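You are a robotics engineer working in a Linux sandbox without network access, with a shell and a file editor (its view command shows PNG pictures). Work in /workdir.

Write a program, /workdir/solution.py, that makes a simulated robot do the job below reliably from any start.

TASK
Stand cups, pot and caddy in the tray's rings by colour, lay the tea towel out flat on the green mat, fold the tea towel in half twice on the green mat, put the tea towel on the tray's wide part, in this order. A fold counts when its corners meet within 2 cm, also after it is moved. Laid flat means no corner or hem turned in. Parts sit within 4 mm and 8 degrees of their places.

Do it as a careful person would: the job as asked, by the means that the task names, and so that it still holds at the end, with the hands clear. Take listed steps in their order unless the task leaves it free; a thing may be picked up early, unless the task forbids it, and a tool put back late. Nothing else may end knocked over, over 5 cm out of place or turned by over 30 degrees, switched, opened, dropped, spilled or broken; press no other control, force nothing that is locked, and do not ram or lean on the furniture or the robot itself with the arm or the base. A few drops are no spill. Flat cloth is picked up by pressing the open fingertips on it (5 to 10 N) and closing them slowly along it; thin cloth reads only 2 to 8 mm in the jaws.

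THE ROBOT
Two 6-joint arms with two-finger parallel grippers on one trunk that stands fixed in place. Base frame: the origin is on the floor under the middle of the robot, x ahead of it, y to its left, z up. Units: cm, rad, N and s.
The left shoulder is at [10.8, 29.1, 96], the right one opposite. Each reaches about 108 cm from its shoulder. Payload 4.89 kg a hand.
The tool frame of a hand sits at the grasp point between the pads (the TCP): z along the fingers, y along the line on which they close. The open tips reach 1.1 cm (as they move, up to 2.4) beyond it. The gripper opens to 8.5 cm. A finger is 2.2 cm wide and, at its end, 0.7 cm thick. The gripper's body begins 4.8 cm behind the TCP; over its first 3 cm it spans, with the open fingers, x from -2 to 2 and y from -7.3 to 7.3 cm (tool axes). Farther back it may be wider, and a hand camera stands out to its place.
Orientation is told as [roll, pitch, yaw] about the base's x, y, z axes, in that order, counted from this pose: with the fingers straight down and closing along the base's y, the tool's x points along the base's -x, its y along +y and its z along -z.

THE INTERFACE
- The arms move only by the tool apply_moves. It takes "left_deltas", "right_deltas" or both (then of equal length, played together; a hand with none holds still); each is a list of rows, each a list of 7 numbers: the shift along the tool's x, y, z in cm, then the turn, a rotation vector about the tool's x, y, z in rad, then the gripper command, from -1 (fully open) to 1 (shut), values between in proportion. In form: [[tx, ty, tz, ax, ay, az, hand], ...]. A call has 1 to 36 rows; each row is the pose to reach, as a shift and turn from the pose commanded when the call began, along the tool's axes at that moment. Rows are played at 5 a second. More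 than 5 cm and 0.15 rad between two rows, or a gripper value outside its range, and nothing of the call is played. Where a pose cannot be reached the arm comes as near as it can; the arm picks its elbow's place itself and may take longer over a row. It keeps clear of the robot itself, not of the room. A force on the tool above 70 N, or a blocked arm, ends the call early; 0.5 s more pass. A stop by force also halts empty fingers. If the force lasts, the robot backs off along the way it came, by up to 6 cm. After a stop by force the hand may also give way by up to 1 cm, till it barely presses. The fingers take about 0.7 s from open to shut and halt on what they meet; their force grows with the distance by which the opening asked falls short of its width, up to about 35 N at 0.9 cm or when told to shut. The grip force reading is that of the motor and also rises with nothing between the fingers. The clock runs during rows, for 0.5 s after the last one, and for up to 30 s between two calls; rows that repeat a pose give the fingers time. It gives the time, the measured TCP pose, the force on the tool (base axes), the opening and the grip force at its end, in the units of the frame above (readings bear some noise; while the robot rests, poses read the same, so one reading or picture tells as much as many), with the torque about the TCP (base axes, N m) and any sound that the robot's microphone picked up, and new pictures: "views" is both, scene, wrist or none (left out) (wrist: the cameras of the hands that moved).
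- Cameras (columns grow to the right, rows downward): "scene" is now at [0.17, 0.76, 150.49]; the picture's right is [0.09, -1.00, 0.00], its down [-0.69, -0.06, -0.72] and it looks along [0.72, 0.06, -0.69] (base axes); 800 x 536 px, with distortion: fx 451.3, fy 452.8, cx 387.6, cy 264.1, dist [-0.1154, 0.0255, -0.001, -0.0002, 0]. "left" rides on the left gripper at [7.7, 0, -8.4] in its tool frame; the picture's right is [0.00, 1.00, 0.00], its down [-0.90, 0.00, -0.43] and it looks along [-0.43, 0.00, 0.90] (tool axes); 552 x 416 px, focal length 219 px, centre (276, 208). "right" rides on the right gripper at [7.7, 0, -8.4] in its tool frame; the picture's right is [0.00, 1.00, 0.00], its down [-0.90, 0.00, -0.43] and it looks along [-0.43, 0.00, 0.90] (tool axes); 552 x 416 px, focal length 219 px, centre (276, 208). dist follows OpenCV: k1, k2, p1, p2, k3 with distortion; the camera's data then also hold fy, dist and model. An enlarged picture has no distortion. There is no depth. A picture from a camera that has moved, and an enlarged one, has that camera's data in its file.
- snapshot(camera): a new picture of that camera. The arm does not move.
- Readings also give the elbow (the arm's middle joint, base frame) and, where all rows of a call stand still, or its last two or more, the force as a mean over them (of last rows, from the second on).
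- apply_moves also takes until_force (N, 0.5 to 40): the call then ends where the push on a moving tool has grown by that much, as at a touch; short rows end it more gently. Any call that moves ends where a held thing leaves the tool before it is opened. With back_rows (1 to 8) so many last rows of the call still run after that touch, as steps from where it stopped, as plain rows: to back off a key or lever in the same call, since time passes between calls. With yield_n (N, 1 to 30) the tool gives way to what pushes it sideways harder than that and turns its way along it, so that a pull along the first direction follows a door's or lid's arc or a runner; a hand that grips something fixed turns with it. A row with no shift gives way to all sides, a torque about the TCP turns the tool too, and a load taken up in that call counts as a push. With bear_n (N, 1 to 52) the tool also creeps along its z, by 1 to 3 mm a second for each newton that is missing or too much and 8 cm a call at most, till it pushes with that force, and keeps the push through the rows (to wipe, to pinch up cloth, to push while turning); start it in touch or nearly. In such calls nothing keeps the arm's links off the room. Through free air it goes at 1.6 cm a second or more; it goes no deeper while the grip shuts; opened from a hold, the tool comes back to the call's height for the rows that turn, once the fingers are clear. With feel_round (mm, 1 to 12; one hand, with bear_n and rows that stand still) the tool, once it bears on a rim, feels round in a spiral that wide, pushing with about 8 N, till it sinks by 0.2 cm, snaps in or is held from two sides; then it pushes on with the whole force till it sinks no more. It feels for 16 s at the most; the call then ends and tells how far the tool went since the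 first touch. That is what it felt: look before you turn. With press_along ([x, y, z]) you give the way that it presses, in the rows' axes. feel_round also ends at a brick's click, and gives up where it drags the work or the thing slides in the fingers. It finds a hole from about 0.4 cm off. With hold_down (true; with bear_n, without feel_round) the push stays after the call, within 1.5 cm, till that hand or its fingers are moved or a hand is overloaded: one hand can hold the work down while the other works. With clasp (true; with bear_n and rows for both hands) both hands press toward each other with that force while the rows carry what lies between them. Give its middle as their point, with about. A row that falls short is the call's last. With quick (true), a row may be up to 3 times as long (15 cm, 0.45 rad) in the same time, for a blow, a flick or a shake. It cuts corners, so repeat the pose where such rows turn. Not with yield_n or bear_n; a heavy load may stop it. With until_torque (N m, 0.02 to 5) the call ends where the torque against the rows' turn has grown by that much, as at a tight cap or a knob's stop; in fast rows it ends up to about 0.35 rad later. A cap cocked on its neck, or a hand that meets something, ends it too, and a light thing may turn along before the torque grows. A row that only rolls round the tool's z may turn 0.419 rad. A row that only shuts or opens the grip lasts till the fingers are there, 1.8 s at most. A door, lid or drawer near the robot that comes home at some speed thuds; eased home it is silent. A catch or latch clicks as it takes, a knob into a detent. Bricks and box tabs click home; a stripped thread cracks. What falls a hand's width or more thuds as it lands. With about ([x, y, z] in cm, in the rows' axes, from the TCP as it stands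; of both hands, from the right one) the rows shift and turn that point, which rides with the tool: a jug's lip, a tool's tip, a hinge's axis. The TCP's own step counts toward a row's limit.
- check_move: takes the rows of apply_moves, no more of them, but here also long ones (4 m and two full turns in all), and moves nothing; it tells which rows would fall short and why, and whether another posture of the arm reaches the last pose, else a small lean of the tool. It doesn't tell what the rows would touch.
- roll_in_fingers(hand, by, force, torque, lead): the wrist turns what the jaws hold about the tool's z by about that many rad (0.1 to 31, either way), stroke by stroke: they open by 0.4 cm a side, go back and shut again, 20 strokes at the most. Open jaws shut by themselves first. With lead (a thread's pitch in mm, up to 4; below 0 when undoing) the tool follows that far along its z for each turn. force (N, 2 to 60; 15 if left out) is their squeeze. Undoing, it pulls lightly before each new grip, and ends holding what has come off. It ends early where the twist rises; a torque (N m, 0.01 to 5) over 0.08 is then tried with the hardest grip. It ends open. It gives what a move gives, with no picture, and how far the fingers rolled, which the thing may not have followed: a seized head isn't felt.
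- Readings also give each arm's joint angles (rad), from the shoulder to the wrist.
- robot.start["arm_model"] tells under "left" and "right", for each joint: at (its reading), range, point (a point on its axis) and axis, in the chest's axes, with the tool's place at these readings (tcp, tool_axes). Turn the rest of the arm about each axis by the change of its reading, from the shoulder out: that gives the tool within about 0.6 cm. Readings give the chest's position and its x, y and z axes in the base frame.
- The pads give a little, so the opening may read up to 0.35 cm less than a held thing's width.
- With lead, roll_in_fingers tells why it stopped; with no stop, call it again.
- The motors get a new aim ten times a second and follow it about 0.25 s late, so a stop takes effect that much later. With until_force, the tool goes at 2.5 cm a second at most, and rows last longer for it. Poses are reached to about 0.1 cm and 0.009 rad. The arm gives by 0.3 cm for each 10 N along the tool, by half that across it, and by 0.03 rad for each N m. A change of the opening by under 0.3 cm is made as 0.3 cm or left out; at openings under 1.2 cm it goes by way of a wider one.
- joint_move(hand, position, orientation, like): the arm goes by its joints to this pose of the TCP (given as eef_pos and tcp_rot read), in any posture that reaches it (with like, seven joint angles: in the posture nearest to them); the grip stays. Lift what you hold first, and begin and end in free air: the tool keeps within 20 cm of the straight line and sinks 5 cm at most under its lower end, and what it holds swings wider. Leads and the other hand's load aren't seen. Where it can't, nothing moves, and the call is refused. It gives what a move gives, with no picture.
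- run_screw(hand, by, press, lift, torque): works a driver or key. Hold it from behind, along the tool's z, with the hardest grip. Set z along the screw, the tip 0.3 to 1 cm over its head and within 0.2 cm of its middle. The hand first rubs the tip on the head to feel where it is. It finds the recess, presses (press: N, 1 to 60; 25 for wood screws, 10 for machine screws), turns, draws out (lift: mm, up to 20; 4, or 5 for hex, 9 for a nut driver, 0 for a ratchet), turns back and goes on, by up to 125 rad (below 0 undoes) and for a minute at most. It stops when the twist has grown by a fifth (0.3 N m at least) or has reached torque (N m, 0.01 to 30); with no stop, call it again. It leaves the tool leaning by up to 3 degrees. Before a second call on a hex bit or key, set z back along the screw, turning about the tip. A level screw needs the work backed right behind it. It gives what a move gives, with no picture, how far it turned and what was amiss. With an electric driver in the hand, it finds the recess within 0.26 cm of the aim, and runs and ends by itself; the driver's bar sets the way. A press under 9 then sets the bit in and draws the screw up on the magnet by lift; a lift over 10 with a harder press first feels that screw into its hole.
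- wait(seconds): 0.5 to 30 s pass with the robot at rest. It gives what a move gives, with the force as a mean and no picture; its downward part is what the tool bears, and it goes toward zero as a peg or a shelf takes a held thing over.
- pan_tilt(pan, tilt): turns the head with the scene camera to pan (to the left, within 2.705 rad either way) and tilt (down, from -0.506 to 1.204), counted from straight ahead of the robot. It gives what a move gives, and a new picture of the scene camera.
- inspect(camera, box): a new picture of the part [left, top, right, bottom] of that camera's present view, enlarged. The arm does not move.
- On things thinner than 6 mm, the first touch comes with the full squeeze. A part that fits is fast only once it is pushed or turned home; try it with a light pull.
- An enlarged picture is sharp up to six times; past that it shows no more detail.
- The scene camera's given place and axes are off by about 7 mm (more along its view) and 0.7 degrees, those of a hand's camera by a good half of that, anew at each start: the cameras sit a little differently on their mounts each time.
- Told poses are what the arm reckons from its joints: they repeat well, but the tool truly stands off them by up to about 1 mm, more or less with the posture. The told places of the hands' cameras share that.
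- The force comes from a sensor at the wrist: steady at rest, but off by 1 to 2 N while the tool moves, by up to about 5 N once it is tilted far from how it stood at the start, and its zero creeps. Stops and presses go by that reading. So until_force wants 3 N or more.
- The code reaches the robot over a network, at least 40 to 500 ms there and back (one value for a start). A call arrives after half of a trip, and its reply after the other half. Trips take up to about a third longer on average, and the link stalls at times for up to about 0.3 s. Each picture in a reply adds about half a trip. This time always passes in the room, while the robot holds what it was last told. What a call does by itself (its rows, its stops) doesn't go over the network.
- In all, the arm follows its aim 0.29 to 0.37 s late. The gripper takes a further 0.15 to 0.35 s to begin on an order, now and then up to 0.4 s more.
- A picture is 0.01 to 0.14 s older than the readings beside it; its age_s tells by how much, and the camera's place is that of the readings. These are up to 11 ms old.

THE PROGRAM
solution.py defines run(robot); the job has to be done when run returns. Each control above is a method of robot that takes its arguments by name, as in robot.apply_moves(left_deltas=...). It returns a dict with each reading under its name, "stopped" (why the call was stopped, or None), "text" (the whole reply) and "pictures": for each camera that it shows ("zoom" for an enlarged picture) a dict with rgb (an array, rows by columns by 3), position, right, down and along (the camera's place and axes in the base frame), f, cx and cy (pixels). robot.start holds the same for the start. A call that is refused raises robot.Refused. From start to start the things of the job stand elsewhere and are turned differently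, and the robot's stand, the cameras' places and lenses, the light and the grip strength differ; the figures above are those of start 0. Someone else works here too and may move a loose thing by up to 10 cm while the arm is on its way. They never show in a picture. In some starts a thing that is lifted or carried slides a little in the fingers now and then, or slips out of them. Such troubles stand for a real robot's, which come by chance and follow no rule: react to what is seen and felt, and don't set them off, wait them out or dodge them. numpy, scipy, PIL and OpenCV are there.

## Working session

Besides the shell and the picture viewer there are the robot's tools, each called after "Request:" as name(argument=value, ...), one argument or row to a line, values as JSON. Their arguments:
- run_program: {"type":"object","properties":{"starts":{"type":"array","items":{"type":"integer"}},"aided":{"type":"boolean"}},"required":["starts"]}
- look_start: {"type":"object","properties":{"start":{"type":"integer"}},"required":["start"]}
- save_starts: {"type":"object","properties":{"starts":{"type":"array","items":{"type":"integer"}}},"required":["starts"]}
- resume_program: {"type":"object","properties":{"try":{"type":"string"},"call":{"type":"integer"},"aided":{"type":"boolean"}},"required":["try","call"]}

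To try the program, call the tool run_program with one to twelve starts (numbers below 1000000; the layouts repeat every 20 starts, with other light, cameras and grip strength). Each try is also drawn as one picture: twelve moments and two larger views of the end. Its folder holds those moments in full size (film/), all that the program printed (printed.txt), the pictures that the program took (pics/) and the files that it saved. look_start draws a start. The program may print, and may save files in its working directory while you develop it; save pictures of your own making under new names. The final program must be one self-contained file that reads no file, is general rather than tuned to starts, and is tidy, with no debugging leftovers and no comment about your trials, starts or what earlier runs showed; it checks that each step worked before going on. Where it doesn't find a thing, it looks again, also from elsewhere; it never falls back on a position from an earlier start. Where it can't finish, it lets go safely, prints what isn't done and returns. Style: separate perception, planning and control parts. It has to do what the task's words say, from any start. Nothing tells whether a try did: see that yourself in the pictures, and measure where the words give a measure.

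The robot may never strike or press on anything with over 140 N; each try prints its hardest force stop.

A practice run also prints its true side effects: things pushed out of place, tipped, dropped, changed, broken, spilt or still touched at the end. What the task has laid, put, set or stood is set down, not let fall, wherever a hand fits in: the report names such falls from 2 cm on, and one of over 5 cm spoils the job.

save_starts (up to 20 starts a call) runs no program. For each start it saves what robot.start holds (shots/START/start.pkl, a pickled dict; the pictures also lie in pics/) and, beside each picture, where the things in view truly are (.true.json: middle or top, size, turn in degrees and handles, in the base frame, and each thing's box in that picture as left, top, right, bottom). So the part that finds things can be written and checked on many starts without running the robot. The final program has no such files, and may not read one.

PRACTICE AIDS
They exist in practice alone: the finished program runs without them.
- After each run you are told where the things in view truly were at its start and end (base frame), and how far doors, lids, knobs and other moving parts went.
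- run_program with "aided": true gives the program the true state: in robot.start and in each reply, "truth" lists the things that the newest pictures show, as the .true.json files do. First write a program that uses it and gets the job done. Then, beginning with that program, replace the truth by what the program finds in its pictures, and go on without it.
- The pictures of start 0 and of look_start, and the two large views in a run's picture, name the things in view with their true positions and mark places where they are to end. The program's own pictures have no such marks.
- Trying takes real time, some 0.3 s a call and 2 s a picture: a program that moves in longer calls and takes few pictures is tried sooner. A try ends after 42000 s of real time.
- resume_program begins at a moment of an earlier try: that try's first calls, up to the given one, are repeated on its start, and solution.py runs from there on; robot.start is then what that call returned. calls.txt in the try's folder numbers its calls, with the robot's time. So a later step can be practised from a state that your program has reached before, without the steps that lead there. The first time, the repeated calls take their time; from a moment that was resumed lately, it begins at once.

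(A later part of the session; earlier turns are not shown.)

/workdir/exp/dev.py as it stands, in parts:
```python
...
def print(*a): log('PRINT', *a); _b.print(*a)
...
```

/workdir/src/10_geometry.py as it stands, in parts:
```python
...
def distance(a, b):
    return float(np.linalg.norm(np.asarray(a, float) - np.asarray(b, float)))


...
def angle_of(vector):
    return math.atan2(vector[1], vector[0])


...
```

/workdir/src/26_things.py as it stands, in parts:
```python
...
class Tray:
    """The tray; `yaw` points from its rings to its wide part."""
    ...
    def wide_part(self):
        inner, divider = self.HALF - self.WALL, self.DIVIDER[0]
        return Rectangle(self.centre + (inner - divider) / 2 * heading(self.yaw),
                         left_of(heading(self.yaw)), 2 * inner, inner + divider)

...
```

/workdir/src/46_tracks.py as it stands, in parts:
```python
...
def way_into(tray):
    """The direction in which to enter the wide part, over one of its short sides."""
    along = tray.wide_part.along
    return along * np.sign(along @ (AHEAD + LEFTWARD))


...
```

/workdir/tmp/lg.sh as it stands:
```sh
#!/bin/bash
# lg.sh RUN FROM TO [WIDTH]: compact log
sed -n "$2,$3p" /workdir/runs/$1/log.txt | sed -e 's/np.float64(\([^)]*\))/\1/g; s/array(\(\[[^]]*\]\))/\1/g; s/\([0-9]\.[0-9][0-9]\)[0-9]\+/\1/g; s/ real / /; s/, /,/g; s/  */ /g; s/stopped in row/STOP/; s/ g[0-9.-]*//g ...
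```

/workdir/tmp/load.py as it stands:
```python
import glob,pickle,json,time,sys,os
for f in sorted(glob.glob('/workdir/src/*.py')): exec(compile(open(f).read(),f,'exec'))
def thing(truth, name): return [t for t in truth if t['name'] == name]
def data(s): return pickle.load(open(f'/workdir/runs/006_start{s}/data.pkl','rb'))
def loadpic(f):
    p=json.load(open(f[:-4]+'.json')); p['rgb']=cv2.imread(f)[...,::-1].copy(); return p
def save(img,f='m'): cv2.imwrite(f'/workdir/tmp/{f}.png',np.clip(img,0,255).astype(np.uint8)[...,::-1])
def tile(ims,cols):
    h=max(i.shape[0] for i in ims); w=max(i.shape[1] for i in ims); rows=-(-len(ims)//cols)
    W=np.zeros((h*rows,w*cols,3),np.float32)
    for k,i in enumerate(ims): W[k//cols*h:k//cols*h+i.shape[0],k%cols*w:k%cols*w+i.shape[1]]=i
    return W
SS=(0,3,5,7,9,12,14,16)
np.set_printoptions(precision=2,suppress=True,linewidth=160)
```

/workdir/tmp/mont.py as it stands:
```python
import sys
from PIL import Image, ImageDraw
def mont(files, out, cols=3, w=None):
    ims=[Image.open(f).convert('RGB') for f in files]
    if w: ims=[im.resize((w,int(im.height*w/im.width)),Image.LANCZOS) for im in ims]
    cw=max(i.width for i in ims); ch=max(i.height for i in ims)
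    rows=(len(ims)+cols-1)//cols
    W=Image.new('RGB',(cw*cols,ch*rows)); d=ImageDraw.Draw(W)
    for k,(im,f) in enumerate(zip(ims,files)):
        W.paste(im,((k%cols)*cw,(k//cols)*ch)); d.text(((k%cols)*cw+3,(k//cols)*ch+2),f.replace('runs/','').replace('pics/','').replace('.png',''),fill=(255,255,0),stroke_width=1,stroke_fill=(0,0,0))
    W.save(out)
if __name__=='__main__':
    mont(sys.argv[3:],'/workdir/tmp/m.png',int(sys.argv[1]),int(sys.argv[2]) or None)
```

```bash
cd /workdir; tmp/lg.sh 026_start29 29 100 330 | grep -v " pic "; ls runs/026_start29/pics/*.png | tr '\n' ' '
```

```text
STAGE seat_tea_set after call 22
 23 44 t 40.7 n1 l [48.03,62.0,104.06] [ 0. -0. 0.] F[0.3,0.4,-0.2] w8.53 
 25 48 t 43.6 n10 l [78.67,39.27,99.8] [-0.01 -0.14 -0.5 ] F[0.3,-0.1,-0.7] w8.53 
 27 51 t 46.8 n11 l [78.79,18.03,100.07] [ 0. -0.15 0.5 ] F[0.1,0.3,0.8] w8.53 
 > refine_tray ([93.97,41.08],0.86,'err [-0.03 -0.02] 0.1')
 > survey_tea_set [('cup',[68.6 ,22.02,72.06],0.74,'err [0. 0.02 0.06] tilt 0'),('cup',[93.52,18.09,72.06],0.72,'err [ 0.02 -0.01 0.06] tilt 0'),('pot',[60.3 ,10.04,72.06],0.75,'err [0. 0.04 0.06] tilt 0'),('caddy',[83.61,20.41,72.06],0.9,'err [0.01 0.01 0.06] tilt 0')]
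 > plan_carry (0.88,Grasp(yaw=2.66e-15,lean=-2.22e-16,lift=0.0),Grasp(yaw=2.66e-15,lean=-2.22e-16,lift=0.0))
 > plan_carry (0.90,Grasp(yaw=2.66e-15,lean=0.09,lift=0.0),Grasp(yaw=2.66e-15,lean=0.09,lift=0.0))
 29 81 t 57.8 n7 l [68.64,22.0,82.97] [-0. 0. -0.] F[0.2,-0.4,-0.2] w7.25 
 > refine_thing cup [68.53 22.03 72.06] from [68.6 22.02 72.06] 0.8 err [-0.07 0.03 0.06] tilt 0
 31 86 t 62.4 n18 l [68.57,22.0,75.97] [ 0. 0. -0.] F[0.4,0.0,0.7] w7.25 
 32 88 t 64.4 n1 l [68.61,22.01,75.97] [ 0. -0. -0.] F[0.6,-0.7,0.3] w5.48 
 33 93 t 66.1 n6 l [68.48,22.0,83.1] [-0. 0. -0.] F[0.1,0.1,-0.5] w4.83 STOP 6 (left hand): the held thing left the tool; the comman
PRINT Looking again: STOP 6 (left hand): the held thing left the tool; the commanded pose is now the measured one.
 34 98 t 67.5 n1 l [68.52,22.0,83.06] [-0. 0. -0.] F[-0.4,0.4,0.1] w6.24 
 35 100 t 69.5 n6 l [68.43,22.01,94.14] [-0. 0. -0.] F[-0.4,0.3,0.1] w6.24 
 36 103 t 72.6 n12 l [47.98,61.96,104.02] [-0. 0. -0.] F[0.6,0.0,-0.2] w8.53 
 38 106 t 75.8 n11 l [78.39,37.73,99.9] [ 0.01 -0.15 -0.15] F[0.3,0.3,0.0] w8.53 
 40 109 t 79.0 n11 l [80.19,16.44,100.03] [-0. -0.15 0.85] F[0.3,0.9,0.5] w8.53 
 > refine_tray ([93.96,41.08],0.86,'err [-0.04 -0.02] 0.1')
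 > survey_tea_set [('cup',[93.52,18.11,72.06],0.73,'err [0.02 0.01 0.06] tilt 0'),('pot',[60.27,10.05,72.06],0.61,'err [-0.03 0.05 0.06] tilt 0'),('caddy',[83.63,20.39,72.06],0.92,'err [ 0.03 -0.01 0.06] tilt 0')]
 > plan_carry (0.90,Grasp(yaw=2.66e-15,lean=0.09,lift=0.0),Grasp(yaw=2.66e-15,lean=0.09,lift=0.0))
 42 120 t 85.8 n9 l [93.33,18.12,83.13] [ 0. -0.1 0. ] F[0.0,-0.3,0.4] w7.25 
 > refine_thing cup [93.43 18.08 72.06] from [93.52 18.11 72.06] 0.8 err [-0.07 -0.02 0.06] tilt 0
 44 125 t 90.4 n18 l [93.41,18.09,76.05] [-0.01 -0.1 -0. ] F[0.7,0.1,0.3] w7.25 
 45 126 t 91.8 n1 l [93.41,18.09,76.05] [-0.01 -0.09 -0. ] F[0.8,-0.3,-0.1] w4.91 
PRINT Looking again: the cup is not between the fingers.
 46 128 t 93.1 n1 l [93.41,18.09,76.05] [-0.01 -0.1 -0. ] F[0.7,-0.1,0.0] w6.24 
 47 130 t 95.7 n9 l [93.4,18.09,94.04] [-0.01 -0.1 -0. ] F[0.5,-0.6,-0.5] w6.24 
 48 133 t 99.6 n16 l [47.82,61.8,104.07] [ 0. -0.01 0. ] F[1.1,-0.2,-0.1] w8.53 
 50 137 t 102.8 n11 l [80.11,41.01,99.88] [-0.01 -0.15 -0.85] F[0.3,0.2,-0.2] w8.53 
 52 141 t 106.0 n11 l [78.25,19.98,99.96] [ 0. -0.15 0.15] F[0.4,0.9,0.9] w8.53 
 > refine_tray ([93.97,41.08],0.87,'err [-0.03 -0.02] 0.1')
 > survey_tea_set [('cup',[88.55,12.68,72.06],0.78,'err [ 0.05 -0.02 0.06] tilt 0'),('pot',[60.29,10.05,72.06],0.71,'err [-0.01 0.05 0.06] tilt 0'),('caddy',[83.58,20.47,72.06],0.88,'err [-0.02 0.07 0.06] tilt 0')]
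 > plan_carry (0.88,Grasp(yaw=2.66e-15,lean=-2.22e-16,lift=0.0),Grasp(yaw=2.66e-15,lean=-2.22e-16,lift=0.0))
 54 152 t 113.1 n7 l [88.52,12.7,83.04] [-0. 0. -0.] F[-0.1,0.2,0.0] w7.25 
 > refine_thing cup [88.47 12.72 72.06] from [88.55 12.68 72.06] 0.96 err [-0.03 0.02 0.06] tilt 0
 56 156 t 117.7 n18 l [88.52,12.73,75.91] [ 0.01 -0. 0.01] F[0.1,0.2,0.1] w7.25 
 57 159 t 119.8 n1 l [88.52,12.74,75.92] [ 0. -0. 0.01] F[0.3,1.1,0.7] w5.52 
 58 161 t 121.6 n6 l [88.48,12.73,82.6] [ 0. -0.01 -0. ] F[0.6,-0.1,-0.6] w4.83 STOP 6 (left hand): the held thing left the tool; the comman
PRINT Looking again: STOP 6 (left hand): the held thing left the tool; the commanded pose is now the measured one.
 59 163 t 123.0 n1 l [88.49,12.73,82.58] [ 0. -0.01 -0. ] F[0.3,0.4,0.1] w6.24 
 60 164 t 124.9 n6 l [88.48,12.72,94.08] [ 0. -0.01 -0. ] F[-0.3,-0.1,0.3] w6.24 
 61 168 t 128.9 n16 l [47.95,61.94,103.96] [-0. -0. -0.] F[0.5,-0.3,-0.8] w8.53 
 63 172 t 132.0 n10 l [78.99,39.66,99.82] [ 0. -0.14 -0.5 ] F[0.5,0.2,0.0] w8.53 
 65 175 t 135.1 n11 l [78.79,18.05,100.01] [-0. -0.16 0.5 ] F[-0.3,-0.2,0.2] w8.53 
 > refine_tray ([93.96,41.07],0.86,'err [-0.04 -0.03] 0.1')
 > survey_tea_set [('cup',[88.57,12.62,72.06],0.88,'err [0.07 0.02 0.06] tilt 0'),('pot',[60.28,10.04,72.06],0.75,'err [-0.02 0.04 0.06] tilt 0'),('caddy',[83.59,20.38,72.06],0.88,'err [-0.01 -0.02 0.06] tilt 0')]
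 > plan_carry (0.88,Grasp(yaw=2.66e-15,lean=-2.22e-16,lift=0.0),Grasp(yaw=2.66e-15,lean=-2.22e-16,lift=0.0))
 67 185 t 142.0 n7 l [88.51,12.63,83.1] [-0. 0.01 0. ] F[0.5,0.8,0.2] w7.25 
 > refine_thing cup [88.5 12.66 72.06] from [88.57 12.62 72.06] 0.95 err [0. 0.06 0.06] tilt 0
 69 190 t 146.7 n18 l [88.54,12.66,75.87] [-0. 0. 0.] F[-0.3,0.2,0.1] w7.25 
 70 192 t 148.9 n1 l [88.5,12.67,75.87] [ 0. -0. -0.01] F[0.5,0.6,0.2] w5.44 
 71 195 t 150.8 n6 l [88.56,12.67,83.11] [-0. 0. 0.] F[0.2,0.2,-1.4] w5.44 
 72 198 t 153.4 n9 l [84.35,30.34,83.26] [0.01 0. 0. ] F[0.5,-0.9,-0.6] w5.44 
runs/026_start29/pics/000_left.png runs/026_start29/pics/000_right.png runs/026_start29/pics/000_scene.png runs/026_start29/pics/002_right.png runs/026_start29/pics/005_scene.png runs/026_start29/pics/013_right.png runs/026_start29/pics/014_left.png runs/026_start29/pics/016_right.png runs/026_start29/pics/017_left.png runs/026_start29/pics/020_right.png runs/026_start29/pics/021_left.png runs/026_start29/pics/023_right.png runs/026_start29/pics/024_left.png runs/026_start29/pics/027_zoom.png runs/026_start29/pics/029_zoom.png runs/026_start29/pics/031_left.png runs/026_start29/pics/034_left.png runs/026_start29/pics/037_left.png runs/026_start29/pics/046_zoom.png runs/026_start29/pics/049_left.png runs/026_start29/pics/051_left.png runs/026_start29/pics/054_left.png runs/026_start29/pics/062_zoom.png runs/026_start29/pics/064_left.png runs/026_start29/pics/067_left.png runs/026_start29/pics/070_left.png runs/026_start29/pics/079_zoom.png runs/026_start29/pics/081_left.png runs/026_start29/pics/083_left.png runs/026_start29/pics/086_left.png runs/026_start29/pics/092_left.png runs/026_start29/pics/094_left.png runs/026_start29/pics/103_zoom.png runs/026_start29/pics/105_left.png runs/026_start29/pics/107_left.png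 runs/026_start29/pics/111_zoom.png runs/026_start29/pics/113_left.png runs/026_start29/pics/116_left.png runs/026_start29/pics/119_zoom.png runs/026_start29/pics/122_left.png runs/026_start29/pics/124_left.png runs/026_start29/pics/128_zoom.png runs/026_start29/pics/130_left.png runs/026_start29/pics/132_left.png runs/026_start29/pics/136_zoom.png runs/026_start29/pics/138_left.png runs/026_start29/pics/140_left.png runs/026_start29/pics/144_zoom.png runs/026_start29/pics/146_left.png runs/026_start29/pics/148_left.png 
```

```bash
cd /workdir; python3 tmp/mont.py 3 552 runs/026_start29/pics/037_left.png runs/026_start29/pics/046_zoom.png runs/026_start29/pics/049_left.png runs/026_start29/pics/051_left.png runs/026_start29/pics/144_zoom.png runs/026_start29/pics/146_left.png; ls runs/023_start40 runs/023_start21 runs/020_start15 runs/026_start29
```

```text
runs/020_start15:
calls.txt
film.png
log.txt
printed.txt
solution.py

runs/023_start21:
calls.txt
film.png
log.txt
printed.txt
solution.py

runs/023_start40:
calls.txt
film.png
log.txt
printed.txt
solution.py

runs/026_start29:
calls.txt
film
film.png
log.txt
pics
printed.txt
solution.py
```

View /workdir/tmp/m.png

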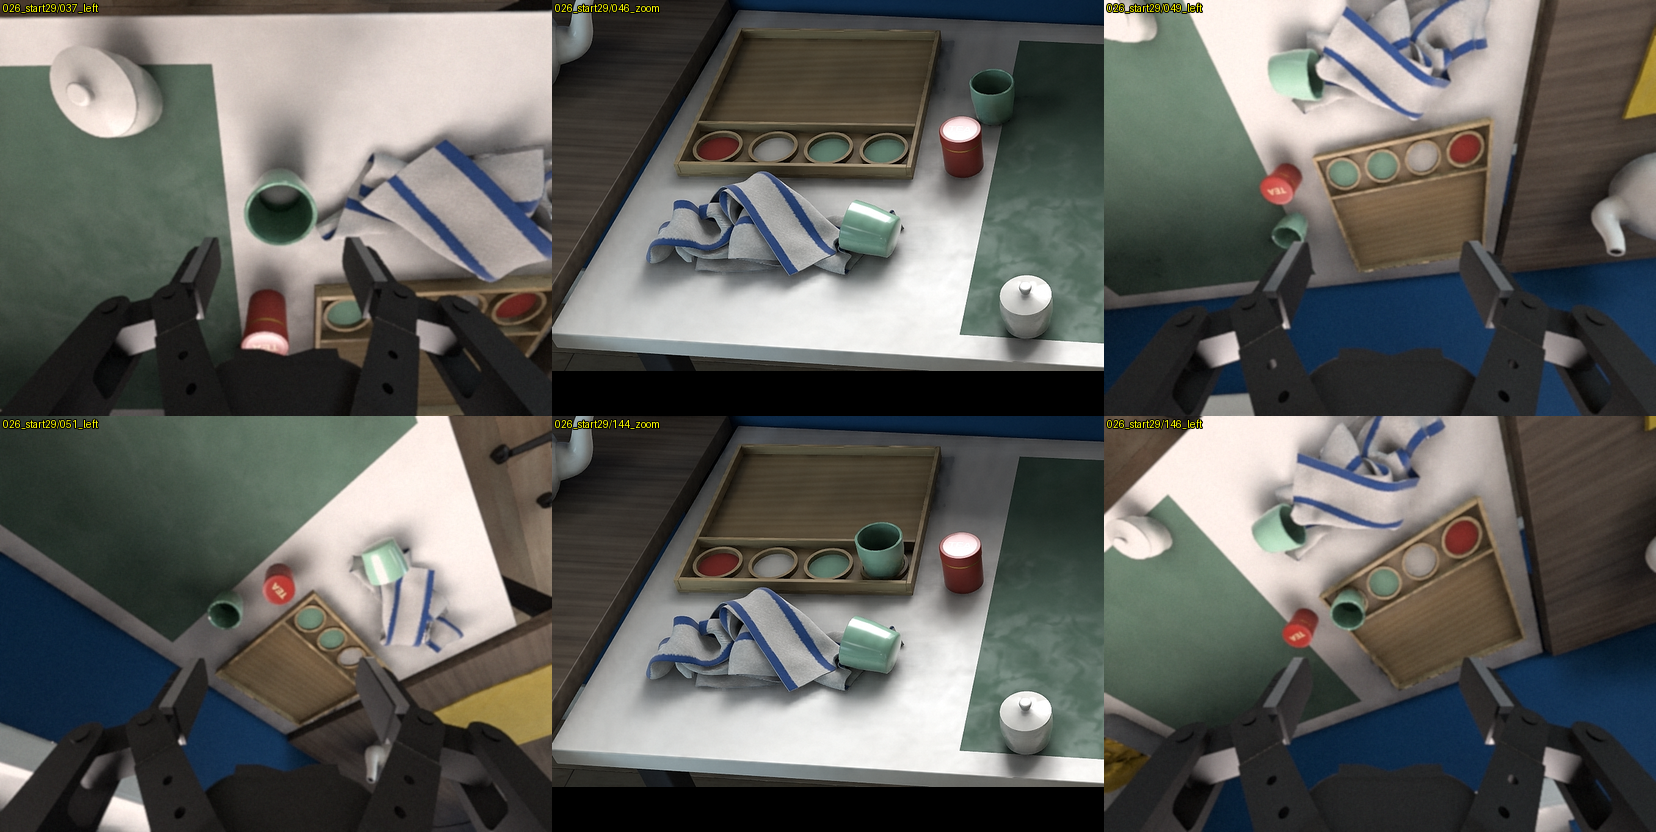

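```bash
cd /workdir; cat > tmp/lay.py <<'EOF'
exec(open('/workdir/tmp/load.py').read())
for L in range(20):
    T={}
    for f in glob.glob(f'/workdir/shots/{L}/pics/*.true.json'):
        for t in json.load(open(f))['things']: T[t['name']]=t
    mat=[t for n,t in T.items() if 'mat' in n][0]; tr=T['tea tray']
    tray=Tray(np.array(tr['centre'][:2]),math.radians(tr['yaw']),72.0); way=way_into(tray); g=tray.wide_part.centre-28.5*way
    nx=mat['top'][0]-26; ly=mat['top'][1]+27
    print(L,'mat',mat['top'][:2],'xe',nx-3,'ly',round(ly,1),'wide',tray.wide_part.centre,'way',round(math.degrees(angle_of(way))),'yaw',tr['yaw'],'goal',g,'d',round(distance(g,(6,42))), 'from',np.array([nx+9.3,ly-12.3]))
    if L==0: print({n:(t.get('centre') or t.get('top'),t.get('size')) for n,t in T.items()})
EOF
python3 tmp/lay.py
```

```text
0 mat [89.0, -15.2] xe 60.0 ly 11.8 wide [95.   33.89] way 0 yaw -90.0 goal [66.5  33.89] d 61 from [72.3 -0.5]
{'tea tray': ([95.0, 37.6, 73.0], [28.4, 28.4, 2.0]), 'small tea cup': ([94.4, 15.8, 74.6], [5.6, 5.5, 5.2]), 'sugar pot': ([66.0, 18.6, 74.8], [5.4, 5.4, 5.7]), 'tea caddy': ([85.2, 15.7, 74.8], [5.0, 5.0, 5.7]), 'tea towel': ([72.8, 36.7, 73.8], None), 'green mat': ([89.0, -15.2, 72.0], [54.0, 52.0]), "tray's wide part": ([95.0, 33.8, 72.6], [19.4, 27.0])}
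1 mat [79.0, -15.2] xe 50.0 ly 11.8 wide [92.81 35.34] way 89 yaw -1.0 goal [92.32  6.84] d 93 from [62.3 -0.5]
2 mat [84.0, -15.2] xe 55.0 ly 11.8 wide [98.31 36.64] way 89 yaw -1.0 goal [97.82  8.14] d 98 from [67.3 -0.5]
3 mat [79.0, -15.2] xe 50.0 ly 11.8 wide [90.37 40.81] way 2 yaw 92.0 goal [61.89 39.82] d 56 from [62.3 -0.5]
4 mat [89.0, -15.2] xe 60.0 ly 11.8 wide [96.82 39.57] way 9 yaw 99.0 goal [68.67 35.11] d 63 from [72.3 -0.5]
5 mat [84.0, -20.2] xe 55.0 ly 6.8 wide [96.79 31.85] way 97 yaw 7.0 goal [100.26   3.57] d 102 from [67.3 -5.5]
6 mat [84.0, -20.2] xe 55.0 ly 6.8 wide [96.11 31.16] way 91 yaw 1.0 goal [96.61  2.67] d 99 from [67.3 -5.5]
7 mat [84.0, -20.2] xe 55.0 ly 6.8 wide [98.81 31.09] way 93 yaw 3.0 goal [100.3    2.63] d 102 from [67.3 -5.5]
8 mat [84.0, -15.2] xe 55.0 ly 11.8 wide [98.71 36.37] way 88 yaw -2.0 goal [97.72  7.89] d 98 from [67.3 -0.5]
9 mat [84.0, -10.2] xe 55.0 ly 16.8 wide [97.71 41.29] way 93 yaw 3.0 goal [99.2  12.83] d 98 from [67.3  4.5]
10 mat [84.0, -10.2] xe 55.0 ly 16.8 wide [94.61 41.04] way 89 yaw -1.0 goal [94.12 12.54] d 93 from [67.3  4.5]
11 mat [79.0, -15.2] xe 50.0 ly 11.8 wide [95.71 37.56] way 94 yaw 4.0 goal [97.69  9.13] d 97 from [62.3 -0.5]
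12 mat [84.0, -15.2] xe 55.0 ly 11.8 wide [88.41 34.71] way 96 yaw -174.0 goal [91.38  6.37] d 93 from [67.3 -0.5]
13 mat [84.0, -15.2] xe 55.0 ly 11.8 wide [95.91 35.11] way 87 yaw -3.0 goal [94.42  6.64] d 95 from [67.3 -0.5]
14 mat [84.0, -20.2] xe 55.0 ly 6.8 wide [93.72 33.38] way 98 yaw -172.0 goal [97.69  5.16] d 99 from [67.3 -5.5]
15 mat [84.0, -25.2] xe 55.0 ly 1.8 wide [95.31 26.59] way 93 yaw 3.0 goal [96.8  -1.87] d 101 from [ 67.3 -10.5]
16 mat [79.0, -15.2] xe 50.0 ly 11.8 wide [92.85 39.76] way -10 yaw 80.0 goal [64.78 44.71] d 59 from [62.3 -0.5]
17 mat [84.0, -25.2] xe 55.0 ly 1.8 wide [95.67 20.69] way -2 yaw -92.0 goal [67.19 21.68] d 64 from [ 67.3 -10.5]
18 mat [84.0, -20.2] xe 55.0 ly 6.8 wide [99.11 30.66] way 91 yaw 1.0 goal [99.61  2.17] d 102 from [67.3 -5.5]
19 mat [79.0, -15.2] xe 50.0 ly 11.8 wide [91.61 36.56] way 94 yaw 4.0 goal [93.59  8.13] d 94 from [62.3 -0.5]
```

```bash
cd /workdir; python3 tmp/mont.py 4 400 runs/026_start23/pics/013_right.png runs/026_start23/pics/016_right.png runs/026_start23/pics/020_right.png runs/026_start23/pics/023_right.png runs/026_start35/pics/0[12]?_right.png; for f in runs/026_start23/pics/0[12]?_right.json; do cut -c1-40 $f; echo; done
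```

```text
{"position": [66.37, -28.51, 108.03], "r

{"position": [51.34, -32.5, 96.28], "rig

{"position": [57.16, -25.52, 114.93], "r

{"position": [65.46, -20.56, 109.77], "r
```

View /workdir/tmp/m.png

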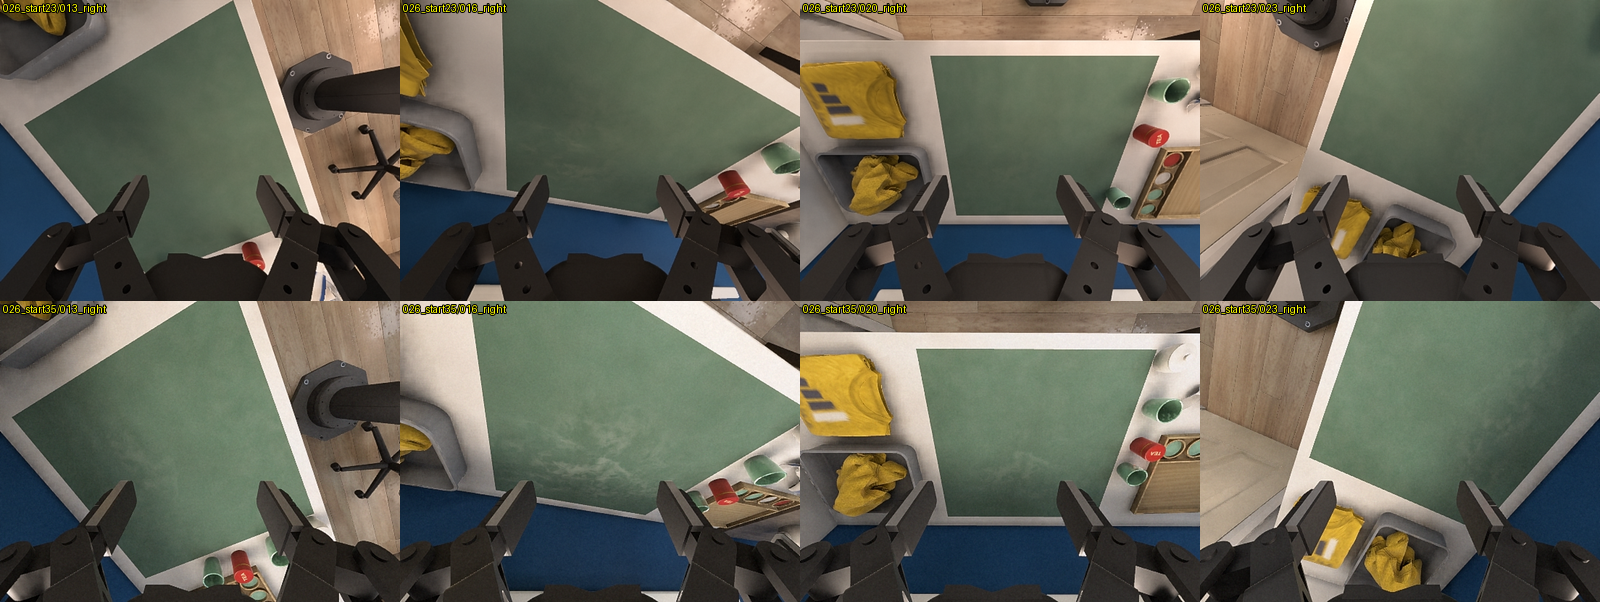

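```bash
cd /workdir; cat build.sh; wc -l src/*.py; cat src/00_head.py src/10_geometry.py src/20_camera.py src/22_mat.py
```

```text
#!/bin/bash
# ./build.sh -> final solution.py ; ./build.sh dev [extra.py] -> with logging wrapper
cd /workdir
cat src/*.py > solution.py
if [ "$1" = dev ]; then
  sed '/^#EXTRA#/,$d' exp/dev.py >> solution.py
  shift; for f in "$@"; do cat "$f" >> solution.py; done
  sed '1,/^#EXTRA#/d' exp/dev.py >> solution.py
fi
python3 -m py_compile solution.py && wc -l solution.py; rm -rf __pycache__
    16 src/00_head.py
   170 src/10_geometry.py
   140 src/20_camera.py
   117 src/22_mat.py
   120 src/24_outlines.py
   223 src/26_things.py
   164 src/30_towel.py
   105 src/40_reach.py
   102 src/42_grasps.py
   191 src/44_pinches.py
    83 src/46_tracks.py
   143 src/60_rig.py
    72 src/62_cloth.py
    96 src/70_table.py
   161 src/72_tea_set.py
   157 src/74_towel.py
   120 src/76_folds.py
    34 src/90_run.py
  2214 total
"""Sets a tea tray: cups, pot and caddy go into their rings, then the tea towel is spread on
the green mat, folded in half twice and laid on the tray's wide part.

Parts: geometry, perception, planning, control, and the job's steps. Units are cm, rad and N,
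in the robot's base frame.
"""
import functools
import itertools
import math
from dataclasses import dataclass, replace

import cv2
import numpy as np
from scipy import ndimage, optimize
from scipy.spatial.transform import Rotation



# ======================================================================================
# Geometry
# ======================================================================================

UP = np.array([0.0, 0.0, 1.0])
TOOL_DOWN = np.diag([-1.0, 1.0, -1.0])


def unit(vector):
    vector = np.asarray(vector, float)
    return vector / max(np.linalg.norm(vector), 1e-9)


def distance(a, b):
    return float(np.linalg.norm(np.asarray(a, float) - np.asarray(b, float)))


def heading(angle):
    return np.array([math.cos(angle), math.sin(angle)])


def angle_of(vector):
    return math.atan2(vector[1], vector[0])


def left_of(vector):
    return np.array([-vector[1], vector[0]])


def wrap(angle):
    return (angle + math.pi) % (2 * math.pi) - math.pi


def at_height(xy, z):
    """Points of the plane (any leading shape) as 3D points at height z."""
    xy = np.asarray(xy, float)[..., :2]
    return np.concatenate([xy, np.broadcast_to(z, xy.shape[:-1])[..., None]], axis=-1)


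def turn(rotation_vector):
    return Rotation.from_rotvec(rotation_vector).as_matrix()


@dataclass
class Pose:
    """A hand's pose: fingers down, turned by yaw, then leaned the way `lean` points and by
    as many rad as it is long. The jaws close across the yaw's heading; the camera sits behind."""
    position: np.ndarray
    yaw: float = 0.0
    lean: np.ndarray = (0.0, 0.0)

    def __post_init__(self):
        self.position, self.lean = np.array(self.position, float), np.array(self.lean, float)
        self.axes = turn(at_height(-left_of(self.lean), 0.0)) @ turn(self.yaw * UP) @ TOOL_DOWN

    @classmethod
    def placing(cls, tool_point, place, yaw, lean):
        """The pose that puts a point given in tool axes at a place."""
        return cls(place - cls(np.zeros(3), yaw, lean).axes @ tool_point, yaw, lean)

    @classmethod
    def from_readings(cls, position, roll_pitch_yaw, yaw_near):
        axes = Rotation.from_euler("xyz", roll_pitch_yaw).as_matrix() @ TOOL_DOWN
        lean = unit(axes[:2, 2]) * math.acos(min(1.0, -axes[2, 2]))
        upright = turn(at_height(left_of(lean), 0.0)) @ axes
        return cls(position, yaw_near + wrap(angle_of(-upright[:, 0]) - yaw_near), lean)

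    def place_of(self, tool_points):
        return self.position + np.asarray(tool_points, float) @ self.axes.T

    def shifted(self, shift):
        return Pose(self.position + shift, self.yaw, self.lean)

    def raised_to(self, z):
        return Pose(at_height(self.position, z), self.yaw, self.lean)

    def toward(self, other, share):
        return Pose(self.position + share * (other.position - self.position),
                    self.yaw + share * (other.yaw - self.yaw),
                    self.lean + share * (other.lean - self.lean))

    def turn_to(self, other):
        """An upper bound on the angle turned on the way to another pose."""
        return abs(other.yaw - self.yaw) + distance(other.lean, self.lean)


@dataclass
class Rectangle:
    centre: np.ndarray
    along: np.ndarray
    length: float
    width: float

    @classmethod
    def around(cls, points):
        """The smallest rectangle round the points; `along` follows its longer side."""
        centre, (first, second), degrees = cv2.minAreaRect(np.float32(points))
        along = heading(math.radians(degrees))
        if first < second:
            first, second, along = second, first, left_of(along)
        return cls(np.array(centre), along, first, second)

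    def point(self, along, across):
        """The point at these shares (-1 to 1) of the half length and half width."""
        return (self.centre + along * self.length / 2 * self.along
                + across * self.width / 2 * left_of(self.along))

    def corners(self, grown=0.0):
        return np.array([self.point(a, b) + grown * (a * self.along + b * left_of(self.along))
                         for a, b in ((-1, -1), (1, -1), (1, 1), (-1, 1))])

    def margin(self, points):
        """How far inside the outline each point lies; negative outside."""
        offset = np.asarray(points, float)[..., :2] - self.centre
        return np.minimum(self.length / 2 - np.abs(offset @ self.along),
                          self.width / 2 - np.abs(offset @ left_of(self.along)))


@dataclass
class Quadrangle:
    """Four corners: near right, far right, far left, near left."""
    corners: np.ndarray

    @classmethod
    def fitting(cls, points):
        """The quadrangle whose sides pass closest to the points of an outline."""
        rough = Rectangle.around(points).corners()
        rough = np.roll(rough, -np.argmin(rough.sum(axis=1)), axis=0)
        fit = optimize.least_squares(lambda values: cls(values.reshape(4, 2)).margin(points),
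                                     rough.ravel(), loss="soft_l1", f_scale=0.2)
        return cls(fit.x.reshape(4, 2))

    @property
    def sides(self):
        return list(zip(self.corners, np.roll(self.corners, -1, axis=0)))

    @property
    def depths(self):
        """The lengths of the right and of the left side."""
        return np.array([distance(*side) for side in self.sides[0::2]])

    @property
    def breadths(self):
        """The lengths of the far and of the near side."""
        return np.array([distance(*side) for side in self.sides[1::2]])

    @property
    def diagonals(self):
        """Both diagonals, the shorter one first, each as its left end and its right end."""
        return sorted((self.corners[[2, 0]], self.corners[[3, 1]]), key=lambda ends: distance(*ends))

    @property
    def skew(self):
        return distance(*self.diagonals[1]) - distance(*self.diagonals[0])

    def point(self, ahead, aside):
        """The point at these shares (-1 to 1) of the way from the middle to the far and left side."""
        return np.array([(1 + a * ahead) * (1 + b * aside) / 4
                         for a, b in ((-1, -1), (1, -1), (1, 1), (-1, 1))]) @ self.corners

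    def margin(self, points):
        """How far inside the outline each point lies; negative outside."""
        return np.min([(points - a) @ left_of(unit(b - a)) for a, b in self.sides], axis=0)

    def misfit(self, points):
        """How far at most an outline strays from the sides, or falls short of the corners."""
        gaps = np.linalg.norm(self.corners[:, None] - points, axis=2).min(axis=1)
        return max(np.abs(self.margin(points)).max(), gaps.max())


# ======================================================================================
# Perception: cameras
# ======================================================================================

FULLY_OPEN = 8.5


class View:
    """One picture with its camera's pose and lens; for a hand camera, the jaws' opening too."""

    def __init__(self, picture, mount=np.zeros(6), white=np.ones(3), opening=None):
        told_axes = np.array([picture["right"], picture["down"], picture["along"]], float).T
        self.axes = told_axes @ turn(mount[3:])
        self.position = np.array(picture["position"], float) + told_axes @ mount[:3]
        self.focal = np.array([picture["f"], picture.get("fy", picture["f"])], float)
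        self.centre = np.array([picture["cx"], picture["cy"]], float) - 0.5
        self.distortion = np.array(picture.get("dist", np.zeros(5)), float)
        self.raw, self.white, self.opening = picture["rgb"], white, opening

    def rgb(self):
        """The picture without the camera's colour cast."""
        return np.float32(self.raw / self.white)

    def project(self, points):
        """Pixels of the points, and whether each is in the picture and clear of the hand."""
        local = (np.asarray(points, float) - self.position) @ self.axes
        flat = local[..., :2] / np.maximum(local[..., 2:], 1e-3)
        x, y = flat[..., 0], flat[..., 1]
        seen = (local[..., 2] > 0) & (x * x + y * y < 2.5)
        if self.opening is not None:
            seen &= ~self.behind_hand(x, y)
        if self.distortion.any():
            k1, k2, p1, p2, k3 = self.distortion
            r2 = np.minimum(x * x + y * y, 2.5)
            radial = 1 + r2 * (k1 + r2 * (k2 + r2 * k3))
            flat = np.stack([x * radial + 2 * p1 * x * y + p2 * (r2 + 2 * x * x),
                             y * radial + p1 * (r2 + 2 * y * y) + 2 * p2 * x * y], axis=-1)
        pixels = flat * self.focal + self.centre
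        seen &= ((pixels >= 0) & (pixels <= np.array(self.raw.shape[1::-1]) - 1)).all(axis=-1)
        return pixels, seen

    def behind_hand(self, x, y):
        """Whether the hand that carries this camera hides these directions of view."""
        gap = 0.087 * self.opening / 2 - 0.05
        outer = gap + 0.2 + 1.2 * np.maximum(y - 0.12, 0) + 2.0 * np.maximum(y - 0.3, 0)
        return (y > 0.68) | ((y > 0.12) & (np.abs(x) > gap) & (np.abs(x) < outer))

    def sample(self, image, points):
        """Values of an image of this view at the points, and which of them are seen."""
        pixels, seen = self.project(points)
        listed = np.float32(pixels).reshape(-1, 2)
        padded = np.resize(listed, (-(-len(listed) // 1024), 1024, 2))
        values = cv2.remap(image, padded, None, cv2.INTER_LINEAR)
        values = values.reshape(-1, *image.shape[2:])[:len(listed)]
        return values.reshape(seen.shape + image.shape[2:]), seen


class TopView:
    """A rectangular piece of a level plane as if seen from straight above."""

    def __init__(self, view, low, high, z, cell):
        self.low, self.cell = np.asarray(low, float), cell
        shape = np.ceil((np.asarray(high) - self.low) / cell).astype(int)
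        self.grid = self.place(np.moveaxis(np.indices(shape), 0, -1))
        self.rgb, self.seen = view.sample(view.rgb, at_height(self.grid, z))

    def place(self, index):
        return self.low + np.asarray(index) * self.cell

    def lookup(self, image, points):
        """Values of an image on this grid at the nearest cells; zero beyond its border."""
        index = np.rint((np.asarray(points)[..., :2] - self.low) / self.cell).astype(int)
        inside = ((index >= 0) & (index < image.shape[:2])).all(axis=-1)
        index = index * inside[..., None]
        return image[index[..., 0], index[..., 1]] * inside


def chroma(rgb):
    """Log ratios green to red and blue to green: colour apart from brightness."""
    logs = np.log(np.maximum(rgb, 0) + 6.0)
    return logs[..., 1] - logs[..., 0], logs[..., 2] - logs[..., 1]


def is_green(rgb):
    over_red, blue_over = chroma(rgb)
    return (over_red > 0.1) & (blue_over < 0.02)


def is_blue(rgb):
    over_red, blue_over = chroma(rgb)
    return (blue_over > 0.2) & (over_red > 0.1)


def is_red(rgb):
    over_red, blue_over = chroma(rgb)
    return (over_red < -0.55) & (blue_over > -0.45)


def is_white(rgb):
    over_red, blue_over = chroma(rgb)
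    return (np.abs(over_red + 0.03) < 0.13) & (np.abs(blue_over + 0.02) < 0.15)


def is_wood(rgb):
    over_red, blue_over = chroma(rgb)
    return (np.abs(over_red + 0.25) < 0.2) & (np.abs(blue_over + 0.5) < 0.25)


def white_of(colours):
    """A camera's colour cast, from colours of which the brighter ones are truly white."""
    colours = np.float32(colours).reshape(-1, 3)
    unclipped = colours[colours.max(axis=1) < 245]
    colours = unclipped if len(unclipped) > 20 else colours
    bright = colours[colours.min(axis=1) >= np.percentile(colours.min(axis=1), 85)]
    return np.median(bright / np.maximum(bright.mean(axis=1, keepdims=True), 1), axis=0)


def disc(radius):
    size = 2 * int(round(radius)) + 1
    return cv2.getStructuringElement(cv2.MORPH_ELLIPSE, (size, size))


def opened(mask, radius):
    return cv2.morphologyEx(np.uint8(mask), cv2.MORPH_OPEN, disc(radius)) > 0


def closed(mask, radius):
    return cv2.morphologyEx(np.uint8(mask), cv2.MORPH_CLOSE, disc(radius)) > 0


def heaviest_patch(mask, weight=None):
    """The connected part of a mask with the most cells, or with the most weight."""
    labels, count = ndimage.label(mask)
    if count == 0:
        return mask
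    sums = np.bincount(labels.ravel(), (mask if weight is None else weight & mask).ravel())
    return (labels == np.argmax(sums)) & mask


# ======================================================================================
# Perception: the mat, which also serves to calibrate the hand cameras
# ======================================================================================

WORKSPACE = (np.array([30.0, -75.0]), np.array([125.0, 75.0]))
MAT_SIZE = np.array([54.0, 52.0])


def guess_table_height(first, second):
    """The height at which two views agree best about where the green mat lies."""
    def agreement(z):
        tops = [TopView(view, *WORKSPACE, z, 1.0) for view in (first, second)]
        both = tops[0].seen & tops[1].seen
        a, b = (is_green(top.rgb) & both for top in tops)
        return (a & b).sum() / ((a | b).sum() + 100)

    heights = np.arange(55.0, 92.0, 0.5)
    scores = [agreement(z) for z in heights]
    return float(heights[np.argmax(scores)]) if max(scores) > 0.5 else None


def find_mat(view, z):
    """The mat's outline, or None. `along` is the side that runs to the robot's left."""
    top = TopView(view, *WORKSPACE, z, 0.4)
    patch = heaviest_patch(opened(closed(is_green(top.rgb) & top.seen, 1), 10))
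    if patch.sum() * top.cell ** 2 < 1200:
        return None
    rough = Rectangle.around(top.grid[opened(patch, 25) if opened(patch, 25).any() else patch])
    along = max((rough.along, left_of(rough.along)), key=lambda axis: abs(axis[1]))
    axes = np.array([along, left_of(along)]) * np.sign(along[1])
    local = top.grid[patch] @ axes.T
    ends = []
    for axis in (0, 1):
        lanes = np.rint(local[:, 1 - axis]).astype(int)
        labels, names = lanes - lanes.min() + 1, np.unique(lanes - lanes.min() + 1)
        ends.append([np.median(extreme(local[:, axis], labels, names))
                     for extreme in (ndimage.minimum, ndimage.maximum)])
    ends = np.array(ends)
    return Rectangle(ends.mean(axis=1) @ axes, axes[0], *(ends[:, 1] - ends[:, 0] + top.cell))


def mat_border(mat, step=0.7):
    """Points along the mat's four sides, with their outward normals and side numbers."""
    points, normals, sides = [], [], []
    corners = mat.corners()
    for side, (start, end) in enumerate(zip(corners, np.roll(corners, -1, axis=0))):
        shares = np.arange(2.0, distance(start, end) - 2.0, step) / distance(start, end)
        points += list(start + shares[:, None] * (end - start))
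        normals += [-left_of(unit(end - start))] * len(shares)
        sides += [side] * len(shares)
    return np.array(points), np.array(normals), np.array(sides)


def table_white(views, mat, z):
    """A camera's colour cast, from the white table top round the mat."""
    points, normals, _ = mat_border(mat)
    beside = at_height([points + offset * normals for offset in (1.5, 2.2, 3.0, 4.0)], z)
    samples = [view.sample(view.raw, beside) for view in views]
    colours = np.float32(np.concatenate([values[seen] for values, seen in samples]))
    bright = colours.min(axis=1) > 0.6 * np.percentile(np.append(colours.min(axis=1), 115), 90)
    colours = colours[bright & (colours.max(axis=1) < 245)]
    if len(colours) < 30:
        return white_of(views[0].raw)
    return np.median(colours / colours.mean(axis=1, keepdims=True), axis=0)


def mat_edge_pixels(view, mat, z, reach):
    """Pixels where a view shows the step from mat to table, with their side numbers."""
    points, normals, sides = mat_border(mat)
    offsets = np.arange(-reach - 0.6, reach + 0.6, 0.05)
    lines = points[:, None] + offsets[:, None] * normals[:, None]
    colours, seen = view.sample(view.rgb, at_height(lines, z))
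    rise = ndimage.gaussian_filter1d(colours[..., 0], 2.0, axis=1, order=1)
    peak = np.argmax(rise[:, 12:-12], axis=1) + 12
    rows = np.arange(len(points))
    inner, outer = colours[rows, peak - 12], colours[rows, peak + 12]
    good = (seen.all(axis=1) & is_green(inner) & ~is_green(outer)
            & (outer[:, 0] > 1.4 * inner[:, 0]))
    near_peak = np.abs(np.arange(len(offsets)) - peak[:, None]) <= 8
    weights = np.maximum(rise - 0.3 * rise[rows, peak, None], 0) * near_peak + 1e-9
    found = points + normals * (weights @ offsets / weights.sum(axis=1))[:, None]
    return view.project(at_height(found[good], z))[0], sides[good]


def calibrate_mount(pictures, white, opening, mat, z):
    """How a camera truly sits, from its pictures of the mat's edges.

    Returns its shift and turn, the mat's outline (refined if there are several pictures), and
    the typical misfit in pixels. How far blur shifts the edges is fitted along with them.
    """
    doubt = 2.0 if len(pictures) > 1 else 1e-3
    spread = np.array([0.5] * 3 + [0.008] * 3 + [0.2, doubt, doubt, 0.02 * doubt])

    def outline_after(change):
        return Rectangle(mat.centre + change[7:9], heading(angle_of(mat.along) + change[9]),
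                         *MAT_SIZE)

    def misfits(change, edges):
        corners, parts = at_height(outline_after(change).corners(), z), []
        for picture, (pixels, sides) in zip(pictures, edges):
            view = View(picture, change[:6])
            lines = np.cross(corners - view.position, np.roll(corners, -1, 0) - view.position)
            lines = lines @ view.axes
            lines /= np.linalg.norm(lines[:, :2], axis=1, keepdims=True)
            parts.append((at_height(pixels - view.centre, view.focal[0]) * lines[sides]).sum(axis=1))
        return np.concatenate(parts) - change[6]

    change = np.zeros(len(spread))
    for reach, scale in ((4.0, 2.0), (1.5, 0.7), (0.5, 0.3)):
        edges = [mat_edge_pixels(View(picture, change[:6], white, opening), outline_after(change),
                                 z, reach) for picture in pictures]
        change = optimize.least_squares(lambda c: np.r_[misfits(c, edges), 0.3 * c / spread],
                                        change, loss="soft_l1", f_scale=scale, x_scale=spread).x
    rest = np.abs(misfits(change, edges))
    return change[:6], outline_after(change), np.median(rest) if len(rest) > 80 else math.inf
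```

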